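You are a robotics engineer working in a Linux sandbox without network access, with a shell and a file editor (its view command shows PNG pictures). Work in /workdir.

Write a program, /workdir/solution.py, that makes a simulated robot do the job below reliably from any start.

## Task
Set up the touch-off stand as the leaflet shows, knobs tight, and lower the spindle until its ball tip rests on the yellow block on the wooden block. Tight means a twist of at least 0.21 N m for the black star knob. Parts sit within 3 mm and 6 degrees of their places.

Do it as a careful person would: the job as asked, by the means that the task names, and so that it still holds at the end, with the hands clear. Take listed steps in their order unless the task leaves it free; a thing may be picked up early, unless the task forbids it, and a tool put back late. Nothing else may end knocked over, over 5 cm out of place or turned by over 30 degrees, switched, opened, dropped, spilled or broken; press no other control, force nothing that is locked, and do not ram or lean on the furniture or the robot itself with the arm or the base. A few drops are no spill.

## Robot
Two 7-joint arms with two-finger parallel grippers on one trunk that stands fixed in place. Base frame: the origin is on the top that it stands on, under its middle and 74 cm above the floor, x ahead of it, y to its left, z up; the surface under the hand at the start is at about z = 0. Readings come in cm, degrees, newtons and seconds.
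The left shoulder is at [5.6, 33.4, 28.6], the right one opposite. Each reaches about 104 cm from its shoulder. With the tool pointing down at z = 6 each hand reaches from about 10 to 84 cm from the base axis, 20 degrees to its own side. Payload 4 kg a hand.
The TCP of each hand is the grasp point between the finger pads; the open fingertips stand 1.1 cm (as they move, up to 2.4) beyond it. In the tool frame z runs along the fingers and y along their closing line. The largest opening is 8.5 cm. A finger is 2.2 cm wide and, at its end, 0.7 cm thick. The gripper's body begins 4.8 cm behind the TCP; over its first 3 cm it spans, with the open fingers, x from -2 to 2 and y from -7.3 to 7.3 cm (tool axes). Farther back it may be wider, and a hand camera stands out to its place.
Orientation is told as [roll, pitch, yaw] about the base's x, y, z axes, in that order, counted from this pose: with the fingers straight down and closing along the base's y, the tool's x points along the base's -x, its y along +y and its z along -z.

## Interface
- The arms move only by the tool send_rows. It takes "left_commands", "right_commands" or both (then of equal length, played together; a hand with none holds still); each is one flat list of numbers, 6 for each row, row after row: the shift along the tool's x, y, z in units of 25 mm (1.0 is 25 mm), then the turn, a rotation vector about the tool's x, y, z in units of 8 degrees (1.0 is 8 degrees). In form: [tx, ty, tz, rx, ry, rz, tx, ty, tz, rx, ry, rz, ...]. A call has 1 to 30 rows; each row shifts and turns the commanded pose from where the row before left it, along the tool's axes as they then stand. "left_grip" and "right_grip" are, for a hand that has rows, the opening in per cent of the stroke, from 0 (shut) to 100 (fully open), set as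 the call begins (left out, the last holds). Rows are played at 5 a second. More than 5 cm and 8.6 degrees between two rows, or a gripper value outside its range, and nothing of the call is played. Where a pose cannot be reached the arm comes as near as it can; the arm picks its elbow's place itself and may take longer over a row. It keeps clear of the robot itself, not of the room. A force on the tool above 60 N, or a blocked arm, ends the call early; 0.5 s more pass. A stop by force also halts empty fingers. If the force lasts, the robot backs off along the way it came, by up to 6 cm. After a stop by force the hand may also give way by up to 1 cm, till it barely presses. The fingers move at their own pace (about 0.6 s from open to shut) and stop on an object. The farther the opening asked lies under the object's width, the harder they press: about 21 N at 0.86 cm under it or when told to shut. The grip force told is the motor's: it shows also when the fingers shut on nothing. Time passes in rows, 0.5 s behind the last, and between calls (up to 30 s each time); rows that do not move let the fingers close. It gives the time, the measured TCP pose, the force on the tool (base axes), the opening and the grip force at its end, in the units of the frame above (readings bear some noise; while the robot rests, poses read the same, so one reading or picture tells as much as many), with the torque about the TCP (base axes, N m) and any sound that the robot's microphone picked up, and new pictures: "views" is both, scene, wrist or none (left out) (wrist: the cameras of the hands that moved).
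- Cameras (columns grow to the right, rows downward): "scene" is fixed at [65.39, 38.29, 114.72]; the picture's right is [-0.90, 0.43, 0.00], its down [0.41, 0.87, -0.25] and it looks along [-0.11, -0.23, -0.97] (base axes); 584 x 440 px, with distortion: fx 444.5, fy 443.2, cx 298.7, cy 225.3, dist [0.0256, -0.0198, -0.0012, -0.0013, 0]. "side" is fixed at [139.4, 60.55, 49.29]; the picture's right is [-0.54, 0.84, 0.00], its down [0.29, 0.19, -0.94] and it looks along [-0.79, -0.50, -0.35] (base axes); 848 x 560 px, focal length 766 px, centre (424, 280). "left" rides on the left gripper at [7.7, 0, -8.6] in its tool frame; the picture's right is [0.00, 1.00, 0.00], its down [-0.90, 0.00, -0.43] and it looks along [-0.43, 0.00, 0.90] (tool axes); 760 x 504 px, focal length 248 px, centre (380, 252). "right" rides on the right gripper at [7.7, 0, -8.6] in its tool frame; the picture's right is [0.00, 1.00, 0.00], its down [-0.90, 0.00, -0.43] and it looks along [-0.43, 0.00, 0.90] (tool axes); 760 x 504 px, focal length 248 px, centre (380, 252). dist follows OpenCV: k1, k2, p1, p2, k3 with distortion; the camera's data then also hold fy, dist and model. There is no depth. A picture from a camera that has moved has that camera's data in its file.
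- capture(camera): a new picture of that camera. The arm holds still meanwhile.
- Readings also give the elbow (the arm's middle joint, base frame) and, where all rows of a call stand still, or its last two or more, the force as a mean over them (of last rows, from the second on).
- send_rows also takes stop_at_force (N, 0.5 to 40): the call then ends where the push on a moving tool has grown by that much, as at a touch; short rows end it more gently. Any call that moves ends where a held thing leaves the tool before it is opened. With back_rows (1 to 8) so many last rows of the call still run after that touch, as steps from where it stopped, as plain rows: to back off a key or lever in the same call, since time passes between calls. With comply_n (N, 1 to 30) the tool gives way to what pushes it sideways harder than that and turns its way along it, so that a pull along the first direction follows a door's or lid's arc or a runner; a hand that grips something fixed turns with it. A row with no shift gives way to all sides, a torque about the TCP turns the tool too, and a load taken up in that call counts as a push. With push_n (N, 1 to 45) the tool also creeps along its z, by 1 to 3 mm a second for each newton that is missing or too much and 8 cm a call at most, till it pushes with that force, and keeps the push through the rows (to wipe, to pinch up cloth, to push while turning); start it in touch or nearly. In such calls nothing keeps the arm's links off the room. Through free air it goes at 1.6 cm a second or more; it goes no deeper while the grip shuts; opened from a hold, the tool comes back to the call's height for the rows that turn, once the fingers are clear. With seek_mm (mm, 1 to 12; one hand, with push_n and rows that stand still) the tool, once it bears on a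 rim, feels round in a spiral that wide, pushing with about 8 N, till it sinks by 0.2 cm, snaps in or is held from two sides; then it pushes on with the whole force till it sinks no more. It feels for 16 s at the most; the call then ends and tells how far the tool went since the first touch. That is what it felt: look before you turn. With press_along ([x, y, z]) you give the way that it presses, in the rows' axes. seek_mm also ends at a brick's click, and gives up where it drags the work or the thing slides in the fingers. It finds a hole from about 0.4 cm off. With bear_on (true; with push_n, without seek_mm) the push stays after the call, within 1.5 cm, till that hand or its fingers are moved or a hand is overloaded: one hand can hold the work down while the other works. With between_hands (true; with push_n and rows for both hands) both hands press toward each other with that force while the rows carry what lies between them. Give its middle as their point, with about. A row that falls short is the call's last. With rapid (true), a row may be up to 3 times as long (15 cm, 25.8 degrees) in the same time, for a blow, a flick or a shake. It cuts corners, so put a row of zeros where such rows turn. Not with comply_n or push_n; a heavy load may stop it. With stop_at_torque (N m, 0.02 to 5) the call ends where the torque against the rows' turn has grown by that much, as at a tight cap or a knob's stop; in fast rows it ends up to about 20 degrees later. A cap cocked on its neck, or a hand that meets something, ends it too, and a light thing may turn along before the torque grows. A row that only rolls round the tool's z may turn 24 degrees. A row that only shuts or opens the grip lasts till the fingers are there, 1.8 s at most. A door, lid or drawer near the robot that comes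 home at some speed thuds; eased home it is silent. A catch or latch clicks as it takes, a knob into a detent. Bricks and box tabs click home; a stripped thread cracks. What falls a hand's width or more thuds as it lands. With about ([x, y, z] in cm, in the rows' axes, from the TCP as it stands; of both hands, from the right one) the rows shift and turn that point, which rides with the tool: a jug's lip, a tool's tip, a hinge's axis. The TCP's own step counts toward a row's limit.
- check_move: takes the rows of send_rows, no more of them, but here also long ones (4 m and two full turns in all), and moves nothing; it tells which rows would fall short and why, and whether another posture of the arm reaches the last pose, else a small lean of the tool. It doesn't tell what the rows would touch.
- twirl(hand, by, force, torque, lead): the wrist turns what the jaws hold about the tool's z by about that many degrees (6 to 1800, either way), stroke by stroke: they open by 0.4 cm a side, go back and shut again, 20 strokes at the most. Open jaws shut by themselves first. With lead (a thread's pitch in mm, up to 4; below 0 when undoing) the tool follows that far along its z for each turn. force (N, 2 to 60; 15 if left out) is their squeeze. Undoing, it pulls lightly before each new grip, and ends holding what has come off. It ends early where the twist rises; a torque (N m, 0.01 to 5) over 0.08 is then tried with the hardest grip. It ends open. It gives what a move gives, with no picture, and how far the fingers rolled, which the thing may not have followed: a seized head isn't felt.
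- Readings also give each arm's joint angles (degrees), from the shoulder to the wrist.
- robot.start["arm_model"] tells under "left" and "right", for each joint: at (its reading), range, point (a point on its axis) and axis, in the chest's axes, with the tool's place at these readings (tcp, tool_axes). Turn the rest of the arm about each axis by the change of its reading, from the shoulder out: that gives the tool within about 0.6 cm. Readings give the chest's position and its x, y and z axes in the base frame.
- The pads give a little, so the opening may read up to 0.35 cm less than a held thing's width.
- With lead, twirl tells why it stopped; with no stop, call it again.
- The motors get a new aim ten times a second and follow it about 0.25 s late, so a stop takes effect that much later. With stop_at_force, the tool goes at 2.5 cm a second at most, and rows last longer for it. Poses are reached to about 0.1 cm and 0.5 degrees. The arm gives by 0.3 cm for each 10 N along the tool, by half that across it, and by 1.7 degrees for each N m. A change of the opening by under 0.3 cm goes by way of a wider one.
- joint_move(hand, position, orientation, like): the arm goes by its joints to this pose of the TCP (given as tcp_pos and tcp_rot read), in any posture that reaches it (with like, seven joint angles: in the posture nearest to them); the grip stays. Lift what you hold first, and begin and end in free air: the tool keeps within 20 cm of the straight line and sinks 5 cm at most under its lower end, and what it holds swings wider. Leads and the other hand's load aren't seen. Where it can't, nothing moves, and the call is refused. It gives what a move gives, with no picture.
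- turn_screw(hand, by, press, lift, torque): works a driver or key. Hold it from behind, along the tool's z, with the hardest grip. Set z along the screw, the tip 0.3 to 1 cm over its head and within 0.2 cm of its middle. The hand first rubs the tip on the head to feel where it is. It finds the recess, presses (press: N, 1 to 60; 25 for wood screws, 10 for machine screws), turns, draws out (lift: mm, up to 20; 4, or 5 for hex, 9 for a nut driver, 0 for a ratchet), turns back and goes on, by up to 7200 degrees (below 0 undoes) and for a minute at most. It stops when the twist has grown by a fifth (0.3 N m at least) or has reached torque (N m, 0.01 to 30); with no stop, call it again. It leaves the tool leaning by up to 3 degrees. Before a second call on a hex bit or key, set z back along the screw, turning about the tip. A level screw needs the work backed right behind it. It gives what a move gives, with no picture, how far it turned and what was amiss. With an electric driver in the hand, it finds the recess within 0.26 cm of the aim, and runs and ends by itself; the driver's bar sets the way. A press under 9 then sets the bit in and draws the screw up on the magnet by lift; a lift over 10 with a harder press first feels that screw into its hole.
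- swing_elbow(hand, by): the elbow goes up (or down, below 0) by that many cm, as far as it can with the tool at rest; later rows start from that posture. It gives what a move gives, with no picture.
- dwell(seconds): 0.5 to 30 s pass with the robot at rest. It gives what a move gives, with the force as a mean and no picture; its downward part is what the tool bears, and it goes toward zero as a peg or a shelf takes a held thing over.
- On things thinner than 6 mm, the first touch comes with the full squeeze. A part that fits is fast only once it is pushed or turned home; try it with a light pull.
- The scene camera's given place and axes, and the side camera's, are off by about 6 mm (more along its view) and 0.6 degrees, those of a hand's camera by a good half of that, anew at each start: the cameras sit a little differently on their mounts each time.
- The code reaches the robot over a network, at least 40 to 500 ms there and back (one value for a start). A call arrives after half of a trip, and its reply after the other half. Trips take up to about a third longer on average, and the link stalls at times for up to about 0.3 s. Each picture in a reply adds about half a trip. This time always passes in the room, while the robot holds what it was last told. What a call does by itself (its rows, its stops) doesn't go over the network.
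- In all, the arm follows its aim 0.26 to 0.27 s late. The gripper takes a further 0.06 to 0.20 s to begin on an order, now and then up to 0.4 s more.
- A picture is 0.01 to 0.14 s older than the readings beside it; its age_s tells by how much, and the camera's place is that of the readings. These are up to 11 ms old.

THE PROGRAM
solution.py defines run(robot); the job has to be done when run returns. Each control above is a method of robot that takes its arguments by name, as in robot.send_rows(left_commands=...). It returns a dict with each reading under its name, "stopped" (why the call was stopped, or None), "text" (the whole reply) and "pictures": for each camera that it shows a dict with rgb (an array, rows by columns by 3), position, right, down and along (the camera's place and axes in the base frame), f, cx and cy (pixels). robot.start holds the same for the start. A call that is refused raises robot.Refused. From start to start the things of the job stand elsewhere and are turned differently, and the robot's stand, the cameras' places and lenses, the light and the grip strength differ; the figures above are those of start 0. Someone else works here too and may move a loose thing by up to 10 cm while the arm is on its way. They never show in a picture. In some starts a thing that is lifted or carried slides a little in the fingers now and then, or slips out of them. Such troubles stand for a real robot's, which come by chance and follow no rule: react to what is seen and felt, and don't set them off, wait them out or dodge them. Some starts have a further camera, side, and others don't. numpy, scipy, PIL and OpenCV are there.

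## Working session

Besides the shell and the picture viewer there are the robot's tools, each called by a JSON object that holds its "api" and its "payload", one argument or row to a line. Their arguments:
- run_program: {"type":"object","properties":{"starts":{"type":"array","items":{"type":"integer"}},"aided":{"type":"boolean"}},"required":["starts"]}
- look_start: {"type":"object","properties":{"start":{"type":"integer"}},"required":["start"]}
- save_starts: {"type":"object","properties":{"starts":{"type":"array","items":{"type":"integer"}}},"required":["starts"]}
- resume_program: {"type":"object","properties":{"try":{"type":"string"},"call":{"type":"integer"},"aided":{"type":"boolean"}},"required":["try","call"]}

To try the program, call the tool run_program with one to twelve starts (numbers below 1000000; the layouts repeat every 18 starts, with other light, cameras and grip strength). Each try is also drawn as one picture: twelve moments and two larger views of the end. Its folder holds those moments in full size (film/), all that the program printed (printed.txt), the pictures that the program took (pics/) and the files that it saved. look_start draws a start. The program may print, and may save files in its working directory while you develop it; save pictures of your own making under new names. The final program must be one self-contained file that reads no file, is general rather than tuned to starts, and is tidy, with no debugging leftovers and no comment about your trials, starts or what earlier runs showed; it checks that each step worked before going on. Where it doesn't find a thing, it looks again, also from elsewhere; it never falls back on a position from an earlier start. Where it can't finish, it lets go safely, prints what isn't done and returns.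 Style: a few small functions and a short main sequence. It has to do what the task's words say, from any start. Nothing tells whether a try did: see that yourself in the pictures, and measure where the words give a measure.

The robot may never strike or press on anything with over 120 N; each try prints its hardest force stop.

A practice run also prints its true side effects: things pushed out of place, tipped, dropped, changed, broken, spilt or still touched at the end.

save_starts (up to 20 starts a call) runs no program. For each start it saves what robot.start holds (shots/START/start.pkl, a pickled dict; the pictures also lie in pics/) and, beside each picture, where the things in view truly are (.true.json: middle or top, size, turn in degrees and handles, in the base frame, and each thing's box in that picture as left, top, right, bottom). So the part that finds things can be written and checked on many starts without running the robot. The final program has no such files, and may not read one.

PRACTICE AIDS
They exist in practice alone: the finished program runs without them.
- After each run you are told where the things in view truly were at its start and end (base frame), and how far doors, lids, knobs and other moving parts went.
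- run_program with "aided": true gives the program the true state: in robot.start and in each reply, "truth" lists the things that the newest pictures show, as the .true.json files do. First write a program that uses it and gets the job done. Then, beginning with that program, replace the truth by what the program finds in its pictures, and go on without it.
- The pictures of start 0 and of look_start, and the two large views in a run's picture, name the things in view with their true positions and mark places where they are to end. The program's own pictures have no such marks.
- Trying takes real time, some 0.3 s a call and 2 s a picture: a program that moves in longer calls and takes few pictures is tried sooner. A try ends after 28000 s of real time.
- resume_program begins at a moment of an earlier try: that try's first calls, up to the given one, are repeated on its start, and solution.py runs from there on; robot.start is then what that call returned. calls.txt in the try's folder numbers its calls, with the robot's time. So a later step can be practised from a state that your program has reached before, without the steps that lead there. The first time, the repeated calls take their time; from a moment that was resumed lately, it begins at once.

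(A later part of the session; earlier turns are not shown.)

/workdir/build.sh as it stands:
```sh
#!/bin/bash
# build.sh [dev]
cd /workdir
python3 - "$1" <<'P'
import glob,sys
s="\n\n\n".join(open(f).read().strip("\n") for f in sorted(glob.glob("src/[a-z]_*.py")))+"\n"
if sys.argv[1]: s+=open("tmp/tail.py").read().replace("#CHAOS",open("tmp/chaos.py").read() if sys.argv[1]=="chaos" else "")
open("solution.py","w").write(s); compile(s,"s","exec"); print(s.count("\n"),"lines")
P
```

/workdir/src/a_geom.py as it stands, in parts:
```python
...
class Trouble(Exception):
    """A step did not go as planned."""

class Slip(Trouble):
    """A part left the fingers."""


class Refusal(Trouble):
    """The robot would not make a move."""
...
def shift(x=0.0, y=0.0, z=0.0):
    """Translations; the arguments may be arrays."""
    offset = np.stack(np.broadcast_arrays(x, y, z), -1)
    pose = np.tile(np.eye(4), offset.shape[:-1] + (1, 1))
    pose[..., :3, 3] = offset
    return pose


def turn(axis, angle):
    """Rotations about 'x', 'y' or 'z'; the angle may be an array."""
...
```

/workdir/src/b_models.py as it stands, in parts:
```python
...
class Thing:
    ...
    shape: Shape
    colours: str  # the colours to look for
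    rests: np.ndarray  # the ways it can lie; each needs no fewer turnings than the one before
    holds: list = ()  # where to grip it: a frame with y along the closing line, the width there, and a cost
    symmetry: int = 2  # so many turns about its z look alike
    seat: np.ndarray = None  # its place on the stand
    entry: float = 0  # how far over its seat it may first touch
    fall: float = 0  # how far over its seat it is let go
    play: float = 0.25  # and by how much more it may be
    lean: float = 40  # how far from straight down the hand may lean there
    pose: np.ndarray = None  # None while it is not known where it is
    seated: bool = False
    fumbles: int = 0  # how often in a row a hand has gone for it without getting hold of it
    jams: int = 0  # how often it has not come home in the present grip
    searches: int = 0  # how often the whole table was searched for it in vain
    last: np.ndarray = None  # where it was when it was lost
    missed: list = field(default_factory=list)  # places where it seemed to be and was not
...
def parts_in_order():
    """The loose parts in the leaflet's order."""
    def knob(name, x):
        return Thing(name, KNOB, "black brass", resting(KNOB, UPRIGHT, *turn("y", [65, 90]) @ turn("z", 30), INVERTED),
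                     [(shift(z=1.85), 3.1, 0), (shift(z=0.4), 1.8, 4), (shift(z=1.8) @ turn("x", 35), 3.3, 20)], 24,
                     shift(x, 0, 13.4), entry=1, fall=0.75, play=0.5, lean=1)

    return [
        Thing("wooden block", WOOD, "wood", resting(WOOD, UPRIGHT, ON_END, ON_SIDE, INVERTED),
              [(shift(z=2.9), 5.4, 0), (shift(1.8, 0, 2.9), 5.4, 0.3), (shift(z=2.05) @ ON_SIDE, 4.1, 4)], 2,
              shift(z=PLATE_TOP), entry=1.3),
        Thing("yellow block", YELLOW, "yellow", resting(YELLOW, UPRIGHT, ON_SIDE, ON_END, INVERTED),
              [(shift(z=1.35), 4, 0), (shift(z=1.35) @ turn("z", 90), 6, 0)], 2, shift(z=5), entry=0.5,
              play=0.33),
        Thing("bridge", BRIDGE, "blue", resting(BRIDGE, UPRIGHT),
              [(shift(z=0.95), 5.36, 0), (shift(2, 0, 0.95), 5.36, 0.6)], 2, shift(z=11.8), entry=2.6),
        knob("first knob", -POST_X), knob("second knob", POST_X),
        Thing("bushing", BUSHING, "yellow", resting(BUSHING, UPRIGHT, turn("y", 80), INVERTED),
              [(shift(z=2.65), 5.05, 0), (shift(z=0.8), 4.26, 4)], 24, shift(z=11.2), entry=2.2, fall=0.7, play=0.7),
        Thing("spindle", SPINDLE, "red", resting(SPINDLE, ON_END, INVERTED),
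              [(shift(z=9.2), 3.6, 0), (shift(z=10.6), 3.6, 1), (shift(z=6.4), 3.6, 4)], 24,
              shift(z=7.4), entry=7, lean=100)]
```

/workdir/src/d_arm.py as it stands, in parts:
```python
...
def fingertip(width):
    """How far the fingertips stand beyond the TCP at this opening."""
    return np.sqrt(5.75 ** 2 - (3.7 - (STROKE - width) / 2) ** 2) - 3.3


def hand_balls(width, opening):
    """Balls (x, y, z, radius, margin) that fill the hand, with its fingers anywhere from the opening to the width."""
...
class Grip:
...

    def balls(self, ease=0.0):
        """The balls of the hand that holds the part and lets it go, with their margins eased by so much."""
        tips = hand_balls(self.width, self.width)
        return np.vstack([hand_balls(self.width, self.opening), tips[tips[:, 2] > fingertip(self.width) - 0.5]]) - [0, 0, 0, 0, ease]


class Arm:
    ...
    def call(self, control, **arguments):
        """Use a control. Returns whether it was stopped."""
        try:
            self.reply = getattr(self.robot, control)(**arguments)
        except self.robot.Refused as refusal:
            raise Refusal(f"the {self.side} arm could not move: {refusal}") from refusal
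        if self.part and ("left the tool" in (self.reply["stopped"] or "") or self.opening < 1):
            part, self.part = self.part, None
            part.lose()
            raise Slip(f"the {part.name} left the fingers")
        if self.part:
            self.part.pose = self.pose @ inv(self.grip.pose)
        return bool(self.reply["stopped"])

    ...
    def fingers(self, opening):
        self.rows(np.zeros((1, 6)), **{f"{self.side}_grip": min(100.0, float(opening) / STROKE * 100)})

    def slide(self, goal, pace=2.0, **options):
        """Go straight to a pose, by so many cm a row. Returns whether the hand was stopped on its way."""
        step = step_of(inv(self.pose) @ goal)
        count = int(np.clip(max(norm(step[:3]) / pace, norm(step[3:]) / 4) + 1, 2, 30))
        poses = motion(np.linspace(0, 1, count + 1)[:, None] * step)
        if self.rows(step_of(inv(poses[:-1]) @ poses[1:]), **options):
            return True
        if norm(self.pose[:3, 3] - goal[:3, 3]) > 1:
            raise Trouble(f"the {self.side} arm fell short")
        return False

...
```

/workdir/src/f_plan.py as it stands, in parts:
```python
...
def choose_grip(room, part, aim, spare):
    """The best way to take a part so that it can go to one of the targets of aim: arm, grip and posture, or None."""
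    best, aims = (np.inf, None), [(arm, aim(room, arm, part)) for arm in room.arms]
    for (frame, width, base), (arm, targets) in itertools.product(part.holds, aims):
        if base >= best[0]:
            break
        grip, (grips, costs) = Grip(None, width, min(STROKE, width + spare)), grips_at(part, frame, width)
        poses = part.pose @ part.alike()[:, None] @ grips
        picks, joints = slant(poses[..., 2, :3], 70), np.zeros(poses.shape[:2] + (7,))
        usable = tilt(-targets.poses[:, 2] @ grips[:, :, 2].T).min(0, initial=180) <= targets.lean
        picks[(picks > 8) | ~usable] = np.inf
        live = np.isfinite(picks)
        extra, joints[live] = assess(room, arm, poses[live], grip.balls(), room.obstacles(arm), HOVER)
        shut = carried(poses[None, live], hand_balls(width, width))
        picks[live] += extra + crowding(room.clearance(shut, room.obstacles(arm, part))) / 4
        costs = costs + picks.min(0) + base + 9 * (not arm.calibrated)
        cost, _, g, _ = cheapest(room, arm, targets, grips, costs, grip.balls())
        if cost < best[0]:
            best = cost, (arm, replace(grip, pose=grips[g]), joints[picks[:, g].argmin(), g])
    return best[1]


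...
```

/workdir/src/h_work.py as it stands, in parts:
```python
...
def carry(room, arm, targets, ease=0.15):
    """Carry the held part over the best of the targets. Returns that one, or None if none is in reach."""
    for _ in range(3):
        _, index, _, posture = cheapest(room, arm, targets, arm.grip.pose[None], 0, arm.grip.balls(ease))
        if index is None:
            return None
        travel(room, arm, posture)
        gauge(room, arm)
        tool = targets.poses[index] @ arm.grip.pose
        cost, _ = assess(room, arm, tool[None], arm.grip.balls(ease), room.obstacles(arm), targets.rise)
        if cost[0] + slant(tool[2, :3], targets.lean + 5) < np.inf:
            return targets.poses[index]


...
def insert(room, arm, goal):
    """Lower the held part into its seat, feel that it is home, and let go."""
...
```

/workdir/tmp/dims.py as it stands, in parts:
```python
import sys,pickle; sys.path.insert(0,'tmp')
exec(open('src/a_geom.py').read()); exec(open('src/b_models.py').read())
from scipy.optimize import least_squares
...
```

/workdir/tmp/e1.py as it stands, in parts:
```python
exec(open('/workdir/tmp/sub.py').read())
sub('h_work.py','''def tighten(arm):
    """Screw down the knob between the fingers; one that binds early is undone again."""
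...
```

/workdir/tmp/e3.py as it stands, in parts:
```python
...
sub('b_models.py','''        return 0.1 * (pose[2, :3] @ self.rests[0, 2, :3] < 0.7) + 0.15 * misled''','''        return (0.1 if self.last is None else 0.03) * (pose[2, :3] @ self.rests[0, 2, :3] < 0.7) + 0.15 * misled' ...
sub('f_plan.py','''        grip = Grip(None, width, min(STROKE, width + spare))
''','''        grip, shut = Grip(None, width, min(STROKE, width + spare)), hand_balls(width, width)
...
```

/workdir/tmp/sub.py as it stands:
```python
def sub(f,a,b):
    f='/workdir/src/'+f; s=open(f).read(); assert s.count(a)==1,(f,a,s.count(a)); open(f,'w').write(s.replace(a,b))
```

```bash
cd /workdir; export OMP_NUM_THREADS=1 OPENBLAS_NUM_THREADS=1; python3 - <<'E'
import sys; sys.path.insert(0,'tmp')
from sub import sub
sub('d_arm.py','''    def balls(self, ease=0.0):
        """The balls of the hand that holds the part and lets it go, with their margins eased by so much."""
        tips = hand_balls(self.width, self.width)
        return np.vstack([hand_balls(self.width, self.opening), tips[tips[:, 2] > fingertip(self.width) - 0.5]]) - [0, 0, 0, 0, ease]
''','''    def balls(self, ease=0.0, part=None):
        """The hand's balls, their margins eased by so much. With a part that it lowers all the way, its shut tips too."""
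        balls, shut = hand_balls(self.width, self.opening), hand_balls(self.width, self.width)
        if part and not part.fall:
            balls = np.vstack([balls, shut[shut[:, 2] > fingertip(self.width) - 0.5]])
        return balls - [0, 0, 0, 0, ease]
''')
sub('f_plan.py','grips, costs, grip.balls())','grips, costs, grip.balls(0, part))')
sub('h_work.py','0, arm.grip.balls(ease))','0, arm.grip.balls(ease, arm.part))')
sub('h_work.py','tool[None], arm.grip.balls(ease), room','tool[None], arm.grip.balls(ease, arm.part), room')
sub('a_geom.py','''class Slip(Trouble):
    """A part left the fingers."""


''','')
sub('d_arm.py','raise Slip(','raise Trouble(')
sub('b_models.py','''              [(shift(z=1.35), 4, 0), (shift(z=1.35) @ turn("z", 90), 6, 0)], 2, shift(z=5), entry=0.5,
              play=0.33),''','''              [(shift(z=1.45), 4, 0), (shift(z=1.45) @ turn("z", 90), 6, 0)], 2, shift(z=5), entry=0.5, play=0.18),''')
sub('b_models.py','play: float = 0.25 ','play: float = 0.45 ')
sub('b_models.py','entry=7, lean=100','entry=7, play=0.8, lean=100')
E
(for i in 0 2 4 6 8 10 12 14 16; do echo $i; done | xargs python3 tmp/mock.py -p > tmp/m0.txt 2>&1 &  for i in 1 3 5 7 9 11 13 15 17; do echo $i; done | xargs python3 tmp/mock.py -p > tmp/m1.txt 2>&1; wait); cat tmp/m0.txt tmp/m1.txt | grep -A2 -E "^start|pick yellow" | grep -vE "wooden|^--|bridge" | cut -c1-60 | paste -sd' ' | sed 's/start/\nstart/g; s/  */ /g'; grep -hE "^start|lay_down|clock|^the|Not|SHORT" tmp/m0.txt tmp/m1.txt | paste -sd' ' | sed 's/start/\nstart/g'
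```

```text
start 0 insert tilt 7 [-30 25 0 91 4 58 -33] pick yellow block left tilt 30 t=82 lay_down pick yellow block left tilt 8 t=118 insert tilt 7 [-30 26 0 92 5 56 -33] 
start 2 insert tilt 7 [-30 25 0 91 4 58 -33] pick yellow block left tilt 0 t=85 insert tilt 0 [-28 30 0 84 0 66 -28] 
start 4 insert tilt 7 [-40 54 0 36 5 84 -41] pick yellow block right tilt 0 t=92 insert tilt 0 [ 23 42 0 62 0 76 -67] 
start 6 insert tilt 8 [25 37 0 71 -3 66 26] pick yellow block right tilt 0 t=85 insert tilt 0 [23 42 0 61 0 77 23] 
start 8 insert tilt 8 [25 37 0 71 -3 66 26] pick yellow block left tilt 0 t=83 insert tilt 0 [-38 64 0 17 0 100 -38] 
start 10 insert tilt 7 [-30 25 0 91 4 58 -33] pick yellow block left tilt 15 t=82 insert tilt 15 [-19 27 0 92 -17 57 80] make_reachable 
start 12 insert tilt 8 [-30 25 0 91 4 58 -33] pick yellow block left tilt 8 t=85 insert tilt 7 [-30 26 0 92 5 56 -33] 
start 14 insert tilt 8 [ 51 6 0 117 6 51 -43] pick yellow block right tilt 0 t=85 insert tilt 0 [ 55 11 0 113 0 56 -35] 
start 16 pick spindle right tilt 5 t=44 lay_down pick yellow block left tilt 0 t=126 insert tilt 0 [-38 64 0 17 0 100 -38] 
start 1 pick spindle left tilt 8 t=41 lay_down pick yellow block left tilt 15 t=116 insert tilt 15 [ -36 36 0 75 12 78 -129] make_reachable 
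start 3 insert tilt 7 [25 37 0 71 -3 66 26] pick yellow block right tilt 0 t=85 insert tilt 0 [23 42 0 61 0 77 23] 
start 5 insert tilt 7 [-47 41 0 62 6 72 -48] pick yellow block left tilt 0 t=89 insert tilt 0 [-44 46 0 54 0 80 -44] 
start 7 pick spindle left tilt 0 t=40 lay_down pick yellow block left tilt 0 t=119 insert tilt 0 [-28 30 0 84 0 66 -28] 
start 9 insert tilt 7 [-51 6 0 117 -6 51 43] pick yellow block right tilt 23 t=85 insert tilt 23 [50 31 0 87 18 77 44] 
start 11 insert tilt 7 [ 49 5 0 119 -6 62 142] pick yellow block right tilt 15 t=86 insert tilt 15 [ 54 11 0 116 -10 66 149] 
start 13 insert tilt 7 [ 63 22 0 96 4 56 -29] pick yellow block left tilt 15 t=91 insert tilt 15 [-40 15 0 111 -10 66 -34] 
start 15 insert tilt 7 [ -59 15 0 106 4 65 -151] pick yellow block right tilt 7 t=87 insert tilt 8 [ 65 26 0 91 -3 70 -23] 
start 17 insert tilt 7 [55 32 0 78 -7 65 58] pick yellow block left tilt 0 t=83 insert tilt 0 [-35 20 0 101 0 60 -35]

start 0     lay_down   clock 715 hops 33 pics 27 cpu 10 
start 2   clock 683 hops 31 pics 25 cpu 9 
start 4     lay_down   clock 752 hops 42 pics 27 cpu 9 
start 6   clock 684 hops 31 pics 25 cpu 9 
start 8     lay_down     lay_down     lay_down   clock 799 hops 43 pics 32 cpu 35 
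start 10   clock 703 hops 31 pics 26 cpu 10 
start 12     lay_down   clock 725 hops 37 pics 27 cpu 11 
start 14     lay_down   clock 709 hops 33 pics 27 cpu 12 
start 16     lay_down     lay_down   clock 759 hops 38 pics 29 cpu 16 
start 1     lay_down   clock 748 hops 36 pics 28 cpu 18 
start 3     lay_down   clock 715 hops 35 pics 27 cpu 10 
start 5     lay_down     lay_down   clock 741 hops 39 pics 29 cpu 15 
start 7     lay_down   clock 720 hops 33 pics 27 cpu 16 
start 9   clock 684 hops 33 pics 25 cpu 10 
start 11   clock 700 hops 29 pics 25 cpu 8 
start 13   clock 689 hops 35 pics 25 cpu 10 
start 15   clock 685 hops 34 pics 25 cpu 9 
start 17   clock 676 hops 32 pics 25 cpu 8
```

```bash
cd /workdir; ./build.sh dev
```

```text
1555 lines
```

{"api": "run_program", "payload": {
  "starts": [160,161,162,163,164,165,166,167,168,169,170,171]
}}

```text
start 160: the program ran to its end; ended at 828 s after 210 calls; force stops 0; side effects: none; picture: runs/022_start160/film.png
truly, at the start (base frame, cm): small wooden block middle [48.2, -32.6, 2.1], turned -132.0 degrees; yellow setting block middle [29.6, -22.7, 1.2], turned -111.0 degrees; blue bridge middle [28.7, -2.8, 0.8], turned 174.0 degrees; brass guide bushing middle [65.6, -21.6, 1.6], turned 99.0 degrees; bench spindle middle [65.1, -0.6, 2.1], turned 151.0 degrees; black star knob middle [96.2, 0.3, 1.2], turned 120.0 degrees; black star knob middle [55.3, 3.3, 1.2], turned -72.0 degrees; touch-off leaflet middle [54.9, 19.2, 13.3], turned -4.0 degrees
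truly, at the end (base frame, cm): small wooden block middle [60.0, -9.5, 3.5], turned 0.0 degrees; yellow setting block middle [60.0, -9.5, 6.2], turned 180.0 degrees; blue bridge middle [60.0, -9.5, 12.6], turned -180.0 degrees; brass guide bushing middle [60.0, -9.5, 12.8], turned 124.0 degrees; bench spindle middle [60.0, -9.5, 13.8], turned 140.0 degrees; black star knob middle [51.2, -9.5, 14.6], turned 106.0 degrees; black star knob middle [68.8, -9.5, 14.6], turned -68.0 degrees
The stand is set up and the spindle rests on the block.

start 161: the program ran to its end; ended at 746 s after 182 calls; force stops 0; side effects: none; picture: runs/022_start161/film.png
truly, at the start (base frame, cm): small wooden block middle [47.5, -1.6, 2.1], turned 3.0 degrees; yellow setting block middle [58.7, 26.2, 1.2], turned -47.0 degrees; blue bridge middle [79.4, -1.1, 0.8], turned 134.0 degrees; brass guide bushing middle [20.6, 6.7, 1.6], turned -119.0 degrees; bench spindle middle [-0.1, 12.9, 1.8], turned -175.0 degrees; black star knob middle [25.8, 22.1, 1.2], turned -156.0 degrees; black star knob middle [39.8, 22.8, 1.2], turned -137.0 degrees; touch-off leaflet middle [41.2, -21.7, 13.3], turned 168.0 degrees
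truly, at the end (base frame, cm): small wooden block middle [40.0, 9.5, 3.5], turned 0.0 degrees; yellow setting block middle [40.0, 9.5, 6.2], turned 1.0 degrees; blue bridge middle [40.0, 9.5, 12.6], turned -180.0 degrees; brass guide bushing middle [40.1, 9.4, 12.9], turned -66.0 degrees; bench spindle middle [40.1, 9.4, 13.8], turned -146.0 degrees; black star knob middle [31.2, 9.5, 14.6], turned -150.0 degrees; black star knob middle [48.8, 9.5, 14.6], turned -117.0 degrees
the bushing did not come home
The stand is set up and the spindle rests on the block.

start 162: the program ran to its end; ended at 1498 s after 301 calls; force stops 0; side effects: none; picture: runs/022_start162/film.png
truly, at the start (base frame, cm): small wooden block middle [66.4, 23.0, 2.1], turned -9.0 degrees; yellow setting block middle [89.2, 14.8, 1.2], turned 20.0 degrees; blue bridge middle [87.8, -1.0, 0.8], turned 34.0 degrees; brass guide bushing middle [30.4, -1.8, 1.6], turned 175.0 degrees; bench spindle middle [56.2, -3.8, 1.8], turned -120.0 degrees; black star knob middle [22.3, 2.2, 1.2], turned 134.0 degrees; black star knob middle [21.0, 17.7, 1.2], turned 110.0 degrees; touch-off leaflet middle [49.7, -20.5, 13.3], turned 171.0 degrees
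truly, at the end (base frame, cm): small wooden block middle [50.1, 9.5, 3.5], turned 0.0 degrees; yellow setting block middle [50.1, 9.5, 6.2], turned 0.0 degrees; blue bridge middle [50.0, 9.5, 12.6], turned 0.0 degrees; brass guide bushing middle [50.0, 9.5, 12.8], turned -148.0 degrees; bench spindle middle [50.1, 9.6, 13.8], turned -20.0 degrees; black star knob middle [41.2, 9.5, 14.6], turned 173.0 degrees; black star knob middle [58.8, 9.5, 14.6], turned 5.0 degrees
the fingers missed the bridge
the bridge left the fingers
the knob did not screw down
the second knob is not where it seemed to be
The stand is set up and the spindle rests on the block.

start 163: the program ran to its end; ended at 803 s after 200 calls; force stops 0; side effects: none; picture: runs/022_start163/film.png
truly, at the start (base frame, cm): small wooden block middle [68.0, 20.1, 2.1], turned 66.0 degrees; yellow setting block middle [83.3, 27.1, 1.2], turned -65.0 degrees; blue bridge middle [85.5, 0.1, 0.8], turned -102.0 degrees; brass guide bushing middle [20.7, -10.8, 1.6], turned -16.0 degrees; bench spindle middle [48.8, 7.2, 3.2], turned 5.0 degrees; black star knob middle [16.7, 4.3, 1.2], turned -66.0 degrees; black star knob middle [23.6, 22.7, 1.2], turned 100.0 degrees; touch-off leaflet middle [54.8, -19.5, 13.3], turned -175.0 degrees
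truly, at the end (base frame, cm): small wooden block middle [49.9, 9.5, 3.5], turned 0.0 degrees; yellow setting block middle [50.0, 9.5, 6.2], turned 0.0 degrees; blue bridge middle [50.0, 9.5, 12.6], turned 180.0 degrees; brass guide bushing middle [50.0, 9.4, 12.8], turned -7.0 degrees; bench spindle middle [50.1, 9.4, 13.8], turned 45.0 degrees; black star knob middle [41.2, 9.5, 14.6], turned -49.0 degrees; black star knob middle [58.8, 9.5, 14.6], turned 54.0 degrees
The stand is set up and the spindle rests on the block.

start 164: the program ran to its end; ended at 765 s after 177 calls; force stops 0; side effects: none; picture: runs/022_start164/film.png
truly, at the start (base frame, cm): small wooden block middle [69.3, 16.1, 2.1], turned 80.0 degrees; yellow setting block middle [54.1, 21.6, 1.2], turned -165.0 degrees; blue bridge middle [88.9, 18.7, 0.8], turned -14.0 degrees; brass guide bushing middle [37.7, 22.0, 1.6], turned -171.0 degrees; bench spindle middle [59.3, -2.0, 1.8], turned 66.0 degrees; black star knob middle [30.9, 4.5, 1.2], turned 91.0 degrees; black star knob middle [17.9, 23.0, 1.2], turned 118.0 degrees; touch-off leaflet middle [47.0, -17.9, 13.3], turned 178.0 degrees
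truly, at the end (base frame, cm): small wooden block middle [50.0, 9.6, 3.5], turned 0.0 degrees; yellow setting block middle [49.9, 9.5, 6.2], turned -180.0 degrees; blue bridge middle [50.0, 9.5, 12.6], turned 0.0 degrees; brass guide bushing middle [50.0, 9.5, 12.8], turned 160.0 degrees; bench spindle middle [50.0, 9.6, 13.8], turned 144.0 degrees; black star knob middle [41.2, 9.5, 14.6], turned 94.0 degrees; black star knob middle [58.8, 9.5, 14.6], turned 111.0 degrees
the bushing did not come home
The stand is set up and the spindle rests on the block.

start 165: the program ran to its end; ended at 1045 s after 309 calls; force stops 0; side effects: none; picture: runs/022_start165/film.png
truly, at the start (base frame, cm): small wooden block middle [53.7, -32.7, 2.1], turned -176.0 degrees; yellow setting block middle [54.2, 1.3, 1.2], turned -14.0 degrees; blue bridge middle [29.3, -8.9, 0.8], turned 98.0 degrees; brass guide bushing middle [58.6, -24.1, 1.6], turned -4.0 degrees; bench spindle middle [68.5, -19.2, 1.8], turned 86.0 degrees; black star knob middle [96.4, 0.3, 1.2], turned -19.0 degrees; black star knob middle [65.0, 1.2, 1.2], turned -3.0 degrees; touch-off leaflet middle [58.9, 16.7, 13.3], turned 2.0 degrees
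truly, at the end (base frame, cm): small wooden block middle [60.0, -9.5, 3.5], turned -180.0 degrees; yellow setting block middle [60.1, -9.4, 6.2], turned 0.0 degrees; blue bridge middle [60.0, -9.5, 12.6], turned 0.0 degrees; brass guide bushing middle [60.0, -9.5, 12.8], turned -16.0 degrees; bench spindle middle [60.1, -9.5, 13.8], turned 150.0 degrees; black star knob middle [51.2, -9.5, 14.6], turned 95.0 degrees; black star knob middle [68.8, -9.5, 14.6], turned -39.0 degrees
the wooden block left the fingers
the first knob left the fingers
the fingers missed the bushing
The stand is set up and the spindle rests on the block.

start 166: the program ran to its end; ended at 883 s after 215 calls; force stops 0; side effects: none; picture: runs/022_start166/film.png
truly, at the start (base frame, cm): small wooden block middle [31.0, -11.7, 2.1], turned 106.0 degrees; yellow setting block middle [24.7, 5.5, 1.2], turned 166.0 degrees; blue bridge middle [38.0, -28.0, 0.8], turned 11.0 degrees; brass guide bushing middle [93.8, 4.6, 1.6], turned 70.0 degrees; bench spindle middle [73.3, -31.6, 1.8], turned 44.0 degrees; black star knob middle [96.3, -2.9, 1.2], turned -145.0 degrees; black star knob middle [65.7, -20.3, 1.2], turned -151.0 degrees; touch-off leaflet middle [55.4, 19.1, 13.3], turned 17.0 degrees
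truly, at the end (base frame, cm): small wooden block middle [60.0, -9.4, 3.5], turned -180.0 degrees; yellow setting block middle [60.0, -9.4, 6.2], turned -180.0 degrees; blue bridge middle [60.0, -9.5, 12.6], turned 0.0 degrees; brass guide bushing middle [60.0, -9.5, 12.8], turned 76.0 degrees; bench spindle middle [60.0, -9.4, 13.8], turned 137.0 degrees; black star knob middle [68.8, -9.5, 14.6], turned -84.0 degrees; black star knob middle [51.2, -9.5, 14.6], turned -112.0 degrees
the second knob needs another grip
the fingers missed the bushing
The stand is set up and the spindle rests on the block.

start 167: the program ran to its end; ended at 823 s after 223 calls; force stops 0; side effects: none; picture: runs/022_start167/film.png
truly, at the start (base frame, cm): small wooden block middle [34.3, -23.3, 2.1], turned -157.0 degrees; yellow setting block middle [24.6, -33.3, 1.2], turned -11.0 degrees; blue bridge middle [18.9, -7.2, 0.8], turned 2.0 degrees; brass guide bushing middle [64.2, 1.7, 1.6], turned -126.0 degrees; bench spindle middle [52.4, -22.1, 1.8], turned 60.0 degrees; black star knob middle [74.2, 0.2, 1.2], turned -159.0 degrees; black star knob middle [94.2, -7.2, 1.2], turned -51.0 degrees; touch-off leaflet middle [44.4, 21.2, 13.3], turned 4.0 degrees
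truly, at the end (base frame, cm): small wooden block middle [50.1, -9.5, 3.5], turned -180.0 degrees; yellow setting block middle [50.0, -9.5, 6.2], turned 0.0 degrees; blue bridge middle [50.0, -9.5, 12.6], turned 0.0 degrees; brass guide bushing middle [50.0, -9.5, 12.8], turned -77.0 degrees; bench spindle middle [50.0, -9.6, 13.8], turned 59.0 degrees; black star knob middle [41.2, -9.5, 14.6], turned -117.0 degrees; black star knob middle [58.8, -9.5, 14.6], turned 21.0 degrees
the wooden block left the fingers
The stand is set up and the spindle rests on the block.

start 168: the program ran to its end; ended at 777 s after 189 calls; force stops 0; side effects: none; picture: runs/022_start168/film.png
truly, at the start (base frame, cm): small wooden block middle [52.4, -22.2, 2.1], turned 168.0 degrees; yellow setting block middle [38.4, -21.4, 1.2], turned -90.0 degrees; blue bridge middle [22.9, -23.6, 0.8], turned -106.0 degrees; brass guide bushing middle [40.7, -5.8, 1.6], turned -32.0 degrees; bench spindle middle [76.7, -1.6, 1.8], turned -147.0 degrees; black star knob middle [72.9, -22.1, 1.2], turned 172.0 degrees; black star knob middle [63.5, -22.0, 1.2], turned -31.0 degrees; touch-off leaflet middle [53.0, 17.4, 13.3], turned -1.0 degrees
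truly, at the end (base frame, cm): small wooden block middle [60.0, -9.5, 3.5], turned 180.0 degrees; yellow setting block middle [60.0, -9.5, 6.2], turned 0.0 degrees; blue bridge middle [60.0, -9.5, 12.6], turned 0.0 degrees; brass guide bushing middle [60.0, -9.5, 12.8], turned 5.0 degrees; bench spindle middle [60.0, -9.5, 13.8], turned -176.0 degrees; black star knob middle [68.8, -9.5, 14.6], turned 172.0 degrees; black star knob middle [51.2, -9.5, 14.6], turned -9.0 degrees
the fingers missed the yellow block
the yellow block needs another grip
The stand is set up and the spindle rests on the block.

start 169: the program ran to its end; ended at 825 s after 189 calls; force stops 0; side effects: none; picture: runs/022_start169/film.png
truly, at the start (base frame, cm): small wooden block middle [67.4, 18.6, 2.1], turned -100.0 degrees; yellow setting block middle [70.0, 32.8, 1.2], turned 139.0 degrees; blue bridge middle [90.6, 4.0, 0.8], turned 130.0 degrees; brass guide bushing middle [19.2, -0.9, 1.6], turned 118.0 degrees; bench spindle middle [54.6, 20.1, 1.8], turned 146.0 degrees; black star knob middle [16.0, 13.4, 1.2], turned 85.0 degrees; black star knob middle [39.4, -0.5, 1.2], turned -14.0 degrees; touch-off leaflet middle [56.3, -14.2, 13.3], turned 179.0 degrees
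truly, at the end (base frame, cm): small wooden block middle [50.0, 9.5, 3.5], turned 180.0 degrees; yellow setting block middle [50.1, 9.4, 6.2], turned -180.0 degrees; blue bridge middle [50.0, 9.5, 12.6], turned -180.0 degrees; brass guide bushing middle [50.0, 9.5, 12.8], turned 51.0 degrees; bench spindle middle [50.0, 9.4, 13.8], turned 125.0 degrees; black star knob middle [41.2, 9.5, 14.6], turned 36.0 degrees; black star knob middle [58.8, 9.5, 14.6], turned 29.0 degrees
the left arm fell short
the left arm met something on its way
The stand is set up and the spindle rests on the block.

start 170: the program ran to its end; ended at 1261 s after 371 calls; force stops 0; side effects: none; picture: runs/022_start170/film.png
truly, at the start (base frame, cm): small wooden block middle [68.1, -22.8, 2.1], turned 4.0 degrees; yellow setting block middle [22.2, -18.6, 1.2], turned -1.0 degrees; blue bridge middle [37.8, -15.3, 0.8], turned 123.0 degrees; brass guide bushing middle [92.3, -6.5, 1.6], turned 163.0 degrees; bench spindle middle [62.1, 6.0, 1.8], turned 65.0 degrees; black star knob middle [83.7, -4.2, 1.2], turned 34.0 degrees; black star knob middle [67.0, 7.2, 1.5], turned -152.0 degrees; touch-off leaflet middle [64.2, 19.1, 13.3], turned -9.0 degrees
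truly, at the end (base frame, cm): small wooden block middle [60.1, -9.5, 3.5], turned 0.0 degrees; yellow setting block middle [60.1, -9.5, 6.2], turned 0.0 degrees; blue bridge middle [60.0, -9.5, 12.6], turned 180.0 degrees; brass guide bushing middle [60.0, -9.5, 12.8], turned 148.0 degrees; bench spindle middle [60.1, -9.6, 13.8], turned 107.0 degrees; black star knob middle [51.2, -9.5, 14.6], turned -43.0 degrees; black star knob middle [68.8, -9.5, 14.6], turned -97.0 degrees
the second knob is hard to find
the second knob is not where it seemed to be
the second knob needs another grip
the bushing needs another grip
The stand is set up and the spindle rests on the block.

start 171: the program ran to its end; ended at 774 s after 170 calls; force stops 0; side effects: none; picture: runs/022_start171/film.png
truly, at the start (base frame, cm): small wooden block middle [35.5, 52.1, 2.1], turned -149.0 degrees; yellow setting block middle [16.3, 43.1, 1.2], turned -134.0 degrees; blue bridge middle [27.4, 28.1, 0.8], turned -164.0 degrees; brass guide bushing middle [9.7, -4.2, 1.6], turned -166.0 degrees; bench spindle middle [38.2, 1.6, 1.8], turned -141.0 degrees; black star knob middle [28.6, -15.9, 1.2], turned -147.0 degrees; black star knob middle [34.2, -22.9, 1.2], turned -142.0 degrees; touch-off leaflet middle [55.7, 7.8, 13.3], turned -82.0 degrees
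truly, at the end (base frame, cm): small wooden block middle [25.5, 5.0, 3.5], turned 90.0 degrees; yellow setting block middle [25.6, 5.0, 6.2], turned -90.0 degrees; blue bridge middle [25.5, 5.0, 12.6], turned -90.0 degrees; brass guide bushing middle [25.5, 5.1, 12.8], turned 174.0 degrees; bench spindle middle [25.5, 5.1, 13.8], turned -127.0 degrees; black star knob middle [25.5, 13.8, 14.6], turned -147.0 degrees; black star knob middle [25.5, -3.8, 14.6], turned -179.0 degrees
The stand is set up and the spindle rests on the block.
```

```bash
cd /workdir; cp -r src tmp/bak/src_022; python3 tmp/t72.py y 22; python3 tmp/t72.py u 22; python3 tmp/t72.py s 22; cut -c1-260 runs/022_start169/dev.txt | sed -n '1,200p' | grep -n -B8 -A10 -E "fell short|met something"
```

```text
160 g L-0.01/0 [0.79 z0.07 -0.1 1.5]
161 g L-0.00/0 [0.79 z0.09 0.0 -0.5]
162 g L-0.01/30 DOWN g L0.00/8 [0.78 z0.04 0.1 -0.7]
163 g(0.00,-0.00,2) L0.06/14 [0.78 z0.03 1.5 -0.1]
164 g L-0.03/0 [0.74 z0.08 0.0 -0.9]
165 g L0.01/0 [0.81 z0.05 -0.3 1.9]
166 g L0.00/0 [0.66 z0.09 -1.0 -0.0]
167 g(0.00,0.00,0) L0.43/0 g(0.00,0.32,0) [0.83 z0.07 -0.0 1.4]
168 <block> <grip> g L0.00/8 [0.72 z0.06 -0.2 1.4]
169 g L-0.06/0 [0.76 z0.07 -0.1 -0.8]
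170 g L-0.00/0 [0.81 z0.04 -0.2 1.8]
171 g(-0.00,-0.00,-1) L-0.01/22 [0.76 z0.12 -1.9 0.0]
160 g L0.07/0 [0.77 z0.11 -0.0 -0.1]
161 g(0.00,-0.00,-2) L1.47/2 g <home> g L0.07/1 [0.74 z0.09 -0.3 -0.2]
162 g L-0.05/0 [0.76 z0.06 0.2 -0.0]
163 g L-0.08/0 [0.73 z0.11 -0.0 0.2]
164 g(-0.00,-0.00,-1) L1.28/1 g(0.00,-0.00,-0) <home> g(0.00,-0.00,-0) L0.03/3 [0.76 z0.16 -0.1 -0.0]
165 <bushing> g(0.00,-0.00,0) L0.08/0 [0.73 z0.09 -0.2 0.3]
166 <bushing> g(-0.02,0.04,-1) L0.39/31 [0.70 z-0.03 -0.1 0.5]
167 g L-0.03/0 [0.71 z0.14 -0.1 0.1]
168 g L0.01/0 [0.73 z0.04 -0.1 -0.2]
169 g L0.13/8 [0.70 z0.05 -0.4 -0.7]
170 <grip> g L0.62/38 [0.62 z-0.06 -0.0 -0.4]
171 g(-0.00,-0.00,1) L0.09/8 [0.77 z0.09 -0.1 0.3]
160 g(-0.00,0.00,2) L-0.05/88 [0.44 z0.01 -0.0 -0.4]
161 g(-0.00,1.31,-12) L2.19/78 g(0.00,0.00,0) [0.20 z-0.02 0.9 0.7] [0.43 z-0.03 -0.2 0.7]
162 g(-0.00,0.00,0) L-0.11/59 [0.53 z0.04 -0.9 0.9]
163 g(0.02,0.02,-1) L0.07/51 [0.42 z-0.03 0.5 -0.8]
164 g(-0.00,-0.00,1) L-0.15/66 [0.59 z0.08 -0.5 -0.2]
165 g(-0.04,0.00,1) L-0.09/82 [0.52 z-0.02 1.1 0.4]
166 g(-0.03,0.01,1) L-0.00/74 [0.61 z-0.03 -0.5 0.5]
167 g(0.00,-0.00,1) L-0.07/52 [0.59 z0.01 1.6 -0.6]
168 g L-0.01/60 [0.25 z-0.11 -0.7 0.6] [0.59 z-0.06 0.6 -1.7]
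169 g L-0.02/68 [0.59 z-0.01 -0.3 0.4]
170 g(-0.02,0.01,1) L-0.05/59 [0.58 z0.03 -0.3 0.0]
171 g(-0.08,0.38,-1) L0.11/74 [0.48 z-0.06 -0.8 0.6]
30-  [70 t190/325] picked yellow block left tilt 0 width 3.95 off [-0.02  0.   -0.07  0.    0.    0.  ]
31-  [72 t194/333] gauge 0.79 0.84 0.84 0.84 0.83 slid [-0.  0. -0.] ry -0.0 
32-      stop 76 send_rows stopped in row 7 (left hand): the force on the tool changed by as much [50.06, 9.47, 8.22] [-0.6, 0.1, 1.0] [0.0, -0.05, 0.0] []
33-  [76 t206/348] lowered True off [-0.07  0.04 -0.06  0.2  -0.2  -0.03] tool tilt 0
34-  [79 t213/358] seated? yellow block True 0.76 [-0.07  0.06  0.07 -0.09 -0.83  0.29] 
35-  [79 t213/358] == installed yellow block True cpu 39
36-  [82 t220/365] recognise bridge merit 0.92 shown 0.91 moved [-0.13 -0.03  0.  ] tilt 0
37-  [82 t220/365] study bridge [90.56  4.04  0.8 ] 
38:the left arm fell short
39-      stop 90 joint_move stopped (left hand): the arm was blocked; the commanded pose is now th [88.79, 5.92, 13.77] [1.2, 0.8, 2.0] [0.18, 0.32, -0.07] []
40:the left arm met something on its way
41-  [92 t246/393] gauge 0.68 0.85 0.84 0.86 0.85 slid [-0.  0.  0.] ry 1.8 
42-      stop 96 send_rows stopped in row 15 (left hand): the force on the tool changed by as muc [47.58, 9.52, 14.28] [-0.9, -0.1, -3.5] [-0.01, 0.08, -0.05] []
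43-  [96 t256/403] lowered True off [-0.04 -0.01 -0.02  0.16  0.09 -0.15] tool tilt 36
44-  [99 t261/410] seated? bridge True 0.80 [ 0.01 -0.04 -0.04 -0.21 -0.21 -0.11] 
45-  [99 t261/410] == installed bridge True cpu 40
46-  [103 t268/419] recognise first knob merit 0.81 shown 1.00 moved [-0.02  0.06  0.  ] tilt 0
47-  [103 t268/419] study first knob [39.37 -0.5   1.15] 
48-  [110 t284/433] picked first knob left tilt 0 width 3.15 off [ 0.02  0.   -0.12  0.    0.3   0.  ]
49-  [112 t287/439] gauge 0.44 0.69 0.55 0.68 0.52 slid [-0. -0.  0.] ry 0.0 
50-      stop 116 send_rows stopped in row 9 (left hand): the force on the tool changed by as much [58.8, 9.53, 17.27] [0.2, -0.6, 0.4] [-0.01, 0.06, 0.01] []
```

```bash
cd /workdir; cut -c1-250 runs/022_start162/dev.txt | sed -n '/installed yellow/,/installed second/p'
```

```text
  [78 t200/315] == installed yellow block True cpu 28
  [82 t211/328] recognise bridge merit 0.90 shown 1.00 moved [-0.    0.06  0.  ] tilt 0
  [82 t211/328] study bridge [87.79 -1.    0.8 ] 
the fingers missed the bridge
  [94 t228/350] found bridge [87.85 -4.15  0.8 ] tilt 0 
  [97 t234/355] recognise bridge merit 0.91 shown 1.00 moved [-0.12  0.08  0.  ] tilt 0
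  [97 t234/355] study bridge [87.72 -4.07  0.8 ] 
      stop 104 send_rows stopped in row 4 (right hand): the held thing left the tool; the comma [85.81, -5.4, 10.75] [0.7, 0.6, 0.2] [-0.02, -0.01, -0.02] []
the bridge left the fingers
  [108 t250/377] found bridge [87.93 -4.46  0.8 ] tilt 0 
  [111 t256/382] recognise bridge merit 0.90 shown 0.89 moved [-0.13  0.07  0.  ] tilt 0
  [111 t256/382] study bridge [87.8  -4.39  0.8 ] 
  [118 t273/398] picked bridge right tilt 30 width 5.39 off [ 0.03  0.    0.11  0.   -0.5  -0.  ]
  [121 t280/412] gauge 0.75 0.76 0.74 0.78 0.79 slid [-0.  0. -0.] ry -0.0 
      stop 125 send_rows stopped in row 15 (right hand): the force on the tool changed by as mu [49.78, 9.52, 14.33] [-0.2, 0.3, -2.0] [-0.01, -0.25, 0.04] []
  [125 t290/426] lowered True off [-0.03  0.02  0.02 -0.09 -0.1  -0.07] tool tilt 30
  [128 t296/434] seated? bridge True 0.85 [-0.01 -0.08 -0.04  0.5  -0.84  0.07] 
  [128 t296/434] == installed bridge True cpu 32
  [132 t302/442] recognise first knob merit 0.77 shown 1.00 moved [ 0.09 -0.09  0.  ] tilt 0
  [132 t302/442] study first knob [20.98 17.75  1.15] 
  [139 t317/459] picked first knob right tilt 0 width 2.95 off [ 0.01  0.   -0.03  0.   -0.3   0.  ]
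  [141 t319/465] gauge 0.54 0.66 0.40 0.66 0.51 slid [ 0.  0. -0.] ry 0.0 
      stop 145 send_rows stopped in row 7 (right hand): the force on the tool changed by as muc [9.34, 14.97, 3.74] [0.1, -0.1, 0.3] [-0.04, -0.03, -0.03] []
  [145 t328/475] lowered True off [ 0.06  0.04  0.    0.2   0.1  -0.1 ] tool tilt 0
  [147 t334/480] laid down
  [150 t337/485] recognise first knob merit 0.75 shown 1.00 moved [-0.01  0.06 -0.  ] tilt 0
  [150 t337/485] study first knob [ 9.92 15.02  1.15] 
  [157 t353/500] picked first knob right tilt 0 width 2.96 off [ 0.06  0.   -0.07  0.    0.1   0.  ]
  [159 t358/508] gauge 0.64 0.71 0.69 0.72 0.66 slid [0. 0. 0.] ry 0.0 
      stop 163 send_rows stopped in row 9 (right hand): the force on the tool changed by as muc [58.39, 8.83, 18.03] [0.5, 0.5, 0.8] [0.01, -0.03, 0.01] []
  [163 t367/520] lowered True off [ 0.11 -0.01  0.1  -0.1   0.   -0.4 ] tool tilt 0
      twirl 165 900.0 6 None [58.8, 9.47, 17.76] [42.2, 59.7, 15.1, 32.8, -13.6, 88.4, -155.5] []
      twirl 166 720.0 5 None [58.77, 9.5, 17.58] [43.4, 59.8, 19.1, 33.3, -16.8, 88.4, -154.7] []
      twirl 167 501.0 5 the twist at the wrist rose to the torque asked for [58.83, 9.42, 17.38] [40.9, 59.0, 9.5, 34.6, -8.7, 86.3, -89.9] []
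  [169 t561/724] == installed first knob True cpu 35
  [173 t572/736] recognise second knob merit 0.75 shown 1.00 moved [-0.01  0.02 -0.  ] tilt 0
  [173 t572/736] study second knob [22.31  2.25  1.15] 
  [180 t589/752] picked second knob left tilt 0 width 2.97 off [0.03 0.   0.02 0.   0.   0.  ]
  [182 t591/759] gauge 0.38 0.26 0.38 0.17 0.37 slid [-0.01  0.    1.4 ] ry 5.3 
      stop 186 send_rows stopped in row 9 (left hand): the force on the tool changed by as much [41.16, 9.53, 18.51] [0.5, 0.1, 0.9] [0.02, -0.02, -0.01] []
  [186 t602/770] lowered True off [ 0.07 -0.03 -0.03 -0.1  -0.1  -0.01] tool tilt 0
      twirl 188 930.0 6 None [41.26, 9.53, 18.24] [-10.6, 49.4, -79.4, 99.5, 49.4, 75.8, 175.5] []
      twirl 189 720.0 5 None [41.21, 9.51, 18.06] [-10.2, 48.7, -78.7, 100.3, 49.7, 74.8, 174.9] []
      twirl 190 500.0 4 the grip shut on nothing [41.23, 9.34, 18.2] [0.3, 33.5, -51.4, 99.8, 29.5, 62.0, 96.6] []
the knob did not screw down
  [196 t798/997] recognise second knob merit 0.77 shown 0.93 moved [ 0.07 -0.07 -0.8 ] tilt 8
  [196 t798/997] study second knob [41.22  9.48 14.47] 
      stop 203 send_rows stopped in row 4 (right hand): the force on the tool changed by as muc [41.09, 9.64, 16.4] [-2.1, -1.7, -0.1] [-0.32, 0.09, -0.01] []
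      twirl 204 -831.0 6 None [41.11, 9.62, 16.69] [27.9, 51.3, -54.6, 73.9, 46.1, 78.2, 163.3] []
      twirl 205 -720.0 5 None [41.11, 9.55, 17.0] [27.9, 50.0, -52.4, 74.1, 43.4, 76.6, 165.4] []
      twirl 206 -720.0 5 None [41.07, 9.74, 17.31] [27.9, 49.8, -52.3, 73.6, 42.6, 76.6, 166.6] []
      twirl 207 -710.0 5 None [40.95, 9.71, 18.11] [28.5, 48.4, -50.5, 73.3, 40.5, 76.6, 157.7] []
  [208 t1103/1310] picked second knob right tilt 4 width 4.44 off [ 0.05  0.   -0.07  0.    0.01  0.  ]
  [210 t1106/1316] gauge 0.22 0.07 0.25 0.05 0.31 slid [1.13 0.   3.54] ry -30.0 
  [212 t1111/1323] gauge -0.09 -0.09 -0.08 -0.09 -0.09 slid [ 0.  0. -0.] ry 0.0 
  [216 t1122/1331] lowered False off [-0.05 -0.04 -0.94 -0.17  0.   -0.1 ] tool tilt 30
  [218 t1128/1335] laid down
  [221 t1132/1340] recognise second knob merit -0.05 shown 1.00 moved [ 0.18 -0.07  0.  ] tilt 0
the second knob is not where it seemed to be
  [234 t1166/1392] found second knob [42.09  9.3  14.55] tilt 0 
  [237 t1173/1400] recognise second knob merit 0.67 shown 0.91 moved [-0.7   0.02  0.  ] tilt 0
  [237 t1173/1400] study second knob [41.39  9.32 14.55] 
  [245 t1192/1417] picked second knob right tilt 0 width 3.08 off [ 0.05  0.   -0.08 -0.   -0.1  -0.  ]
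  [247 t1193/1420] gauge 0.39 0.47 0.67 0.48 0.63 slid [-0.    0.   -0.56] ry 3.3 
      stop 251 send_rows stopped in row 10 (right hand): the force on the tool changed by as mu [41.12, 9.59, 16.45] [-0.3, -1.0, -0.1] [-0.05, 0.01, -0.02] []
  [251 t1203/1432] lowered True off [ 0.05 -0.04 -0.23 -0.4  -0.1   0.02] tool tilt 0
      twirl 253 1000.0 6 None [41.12, 9.45, 16.08] [71.5, 43.9, 40.2, 77.5, -28.9, 69.1, -175.0] []
      twirl 254 720.0 5 None [41.17, 9.56, 15.94] [70.7, 43.4, 38.5, 77.9, -28.0, 67.9, -175.6] []
      twirl 255 501.0 5 the twist at the wrist rose to the torque asked for [41.21, 9.47, 15.84] [61.0, 40.2, 19.9, 78.0, -14.8, 63.7, -105.9] []
  [257 t1391/1605] == installed second knob True cpu 67
```

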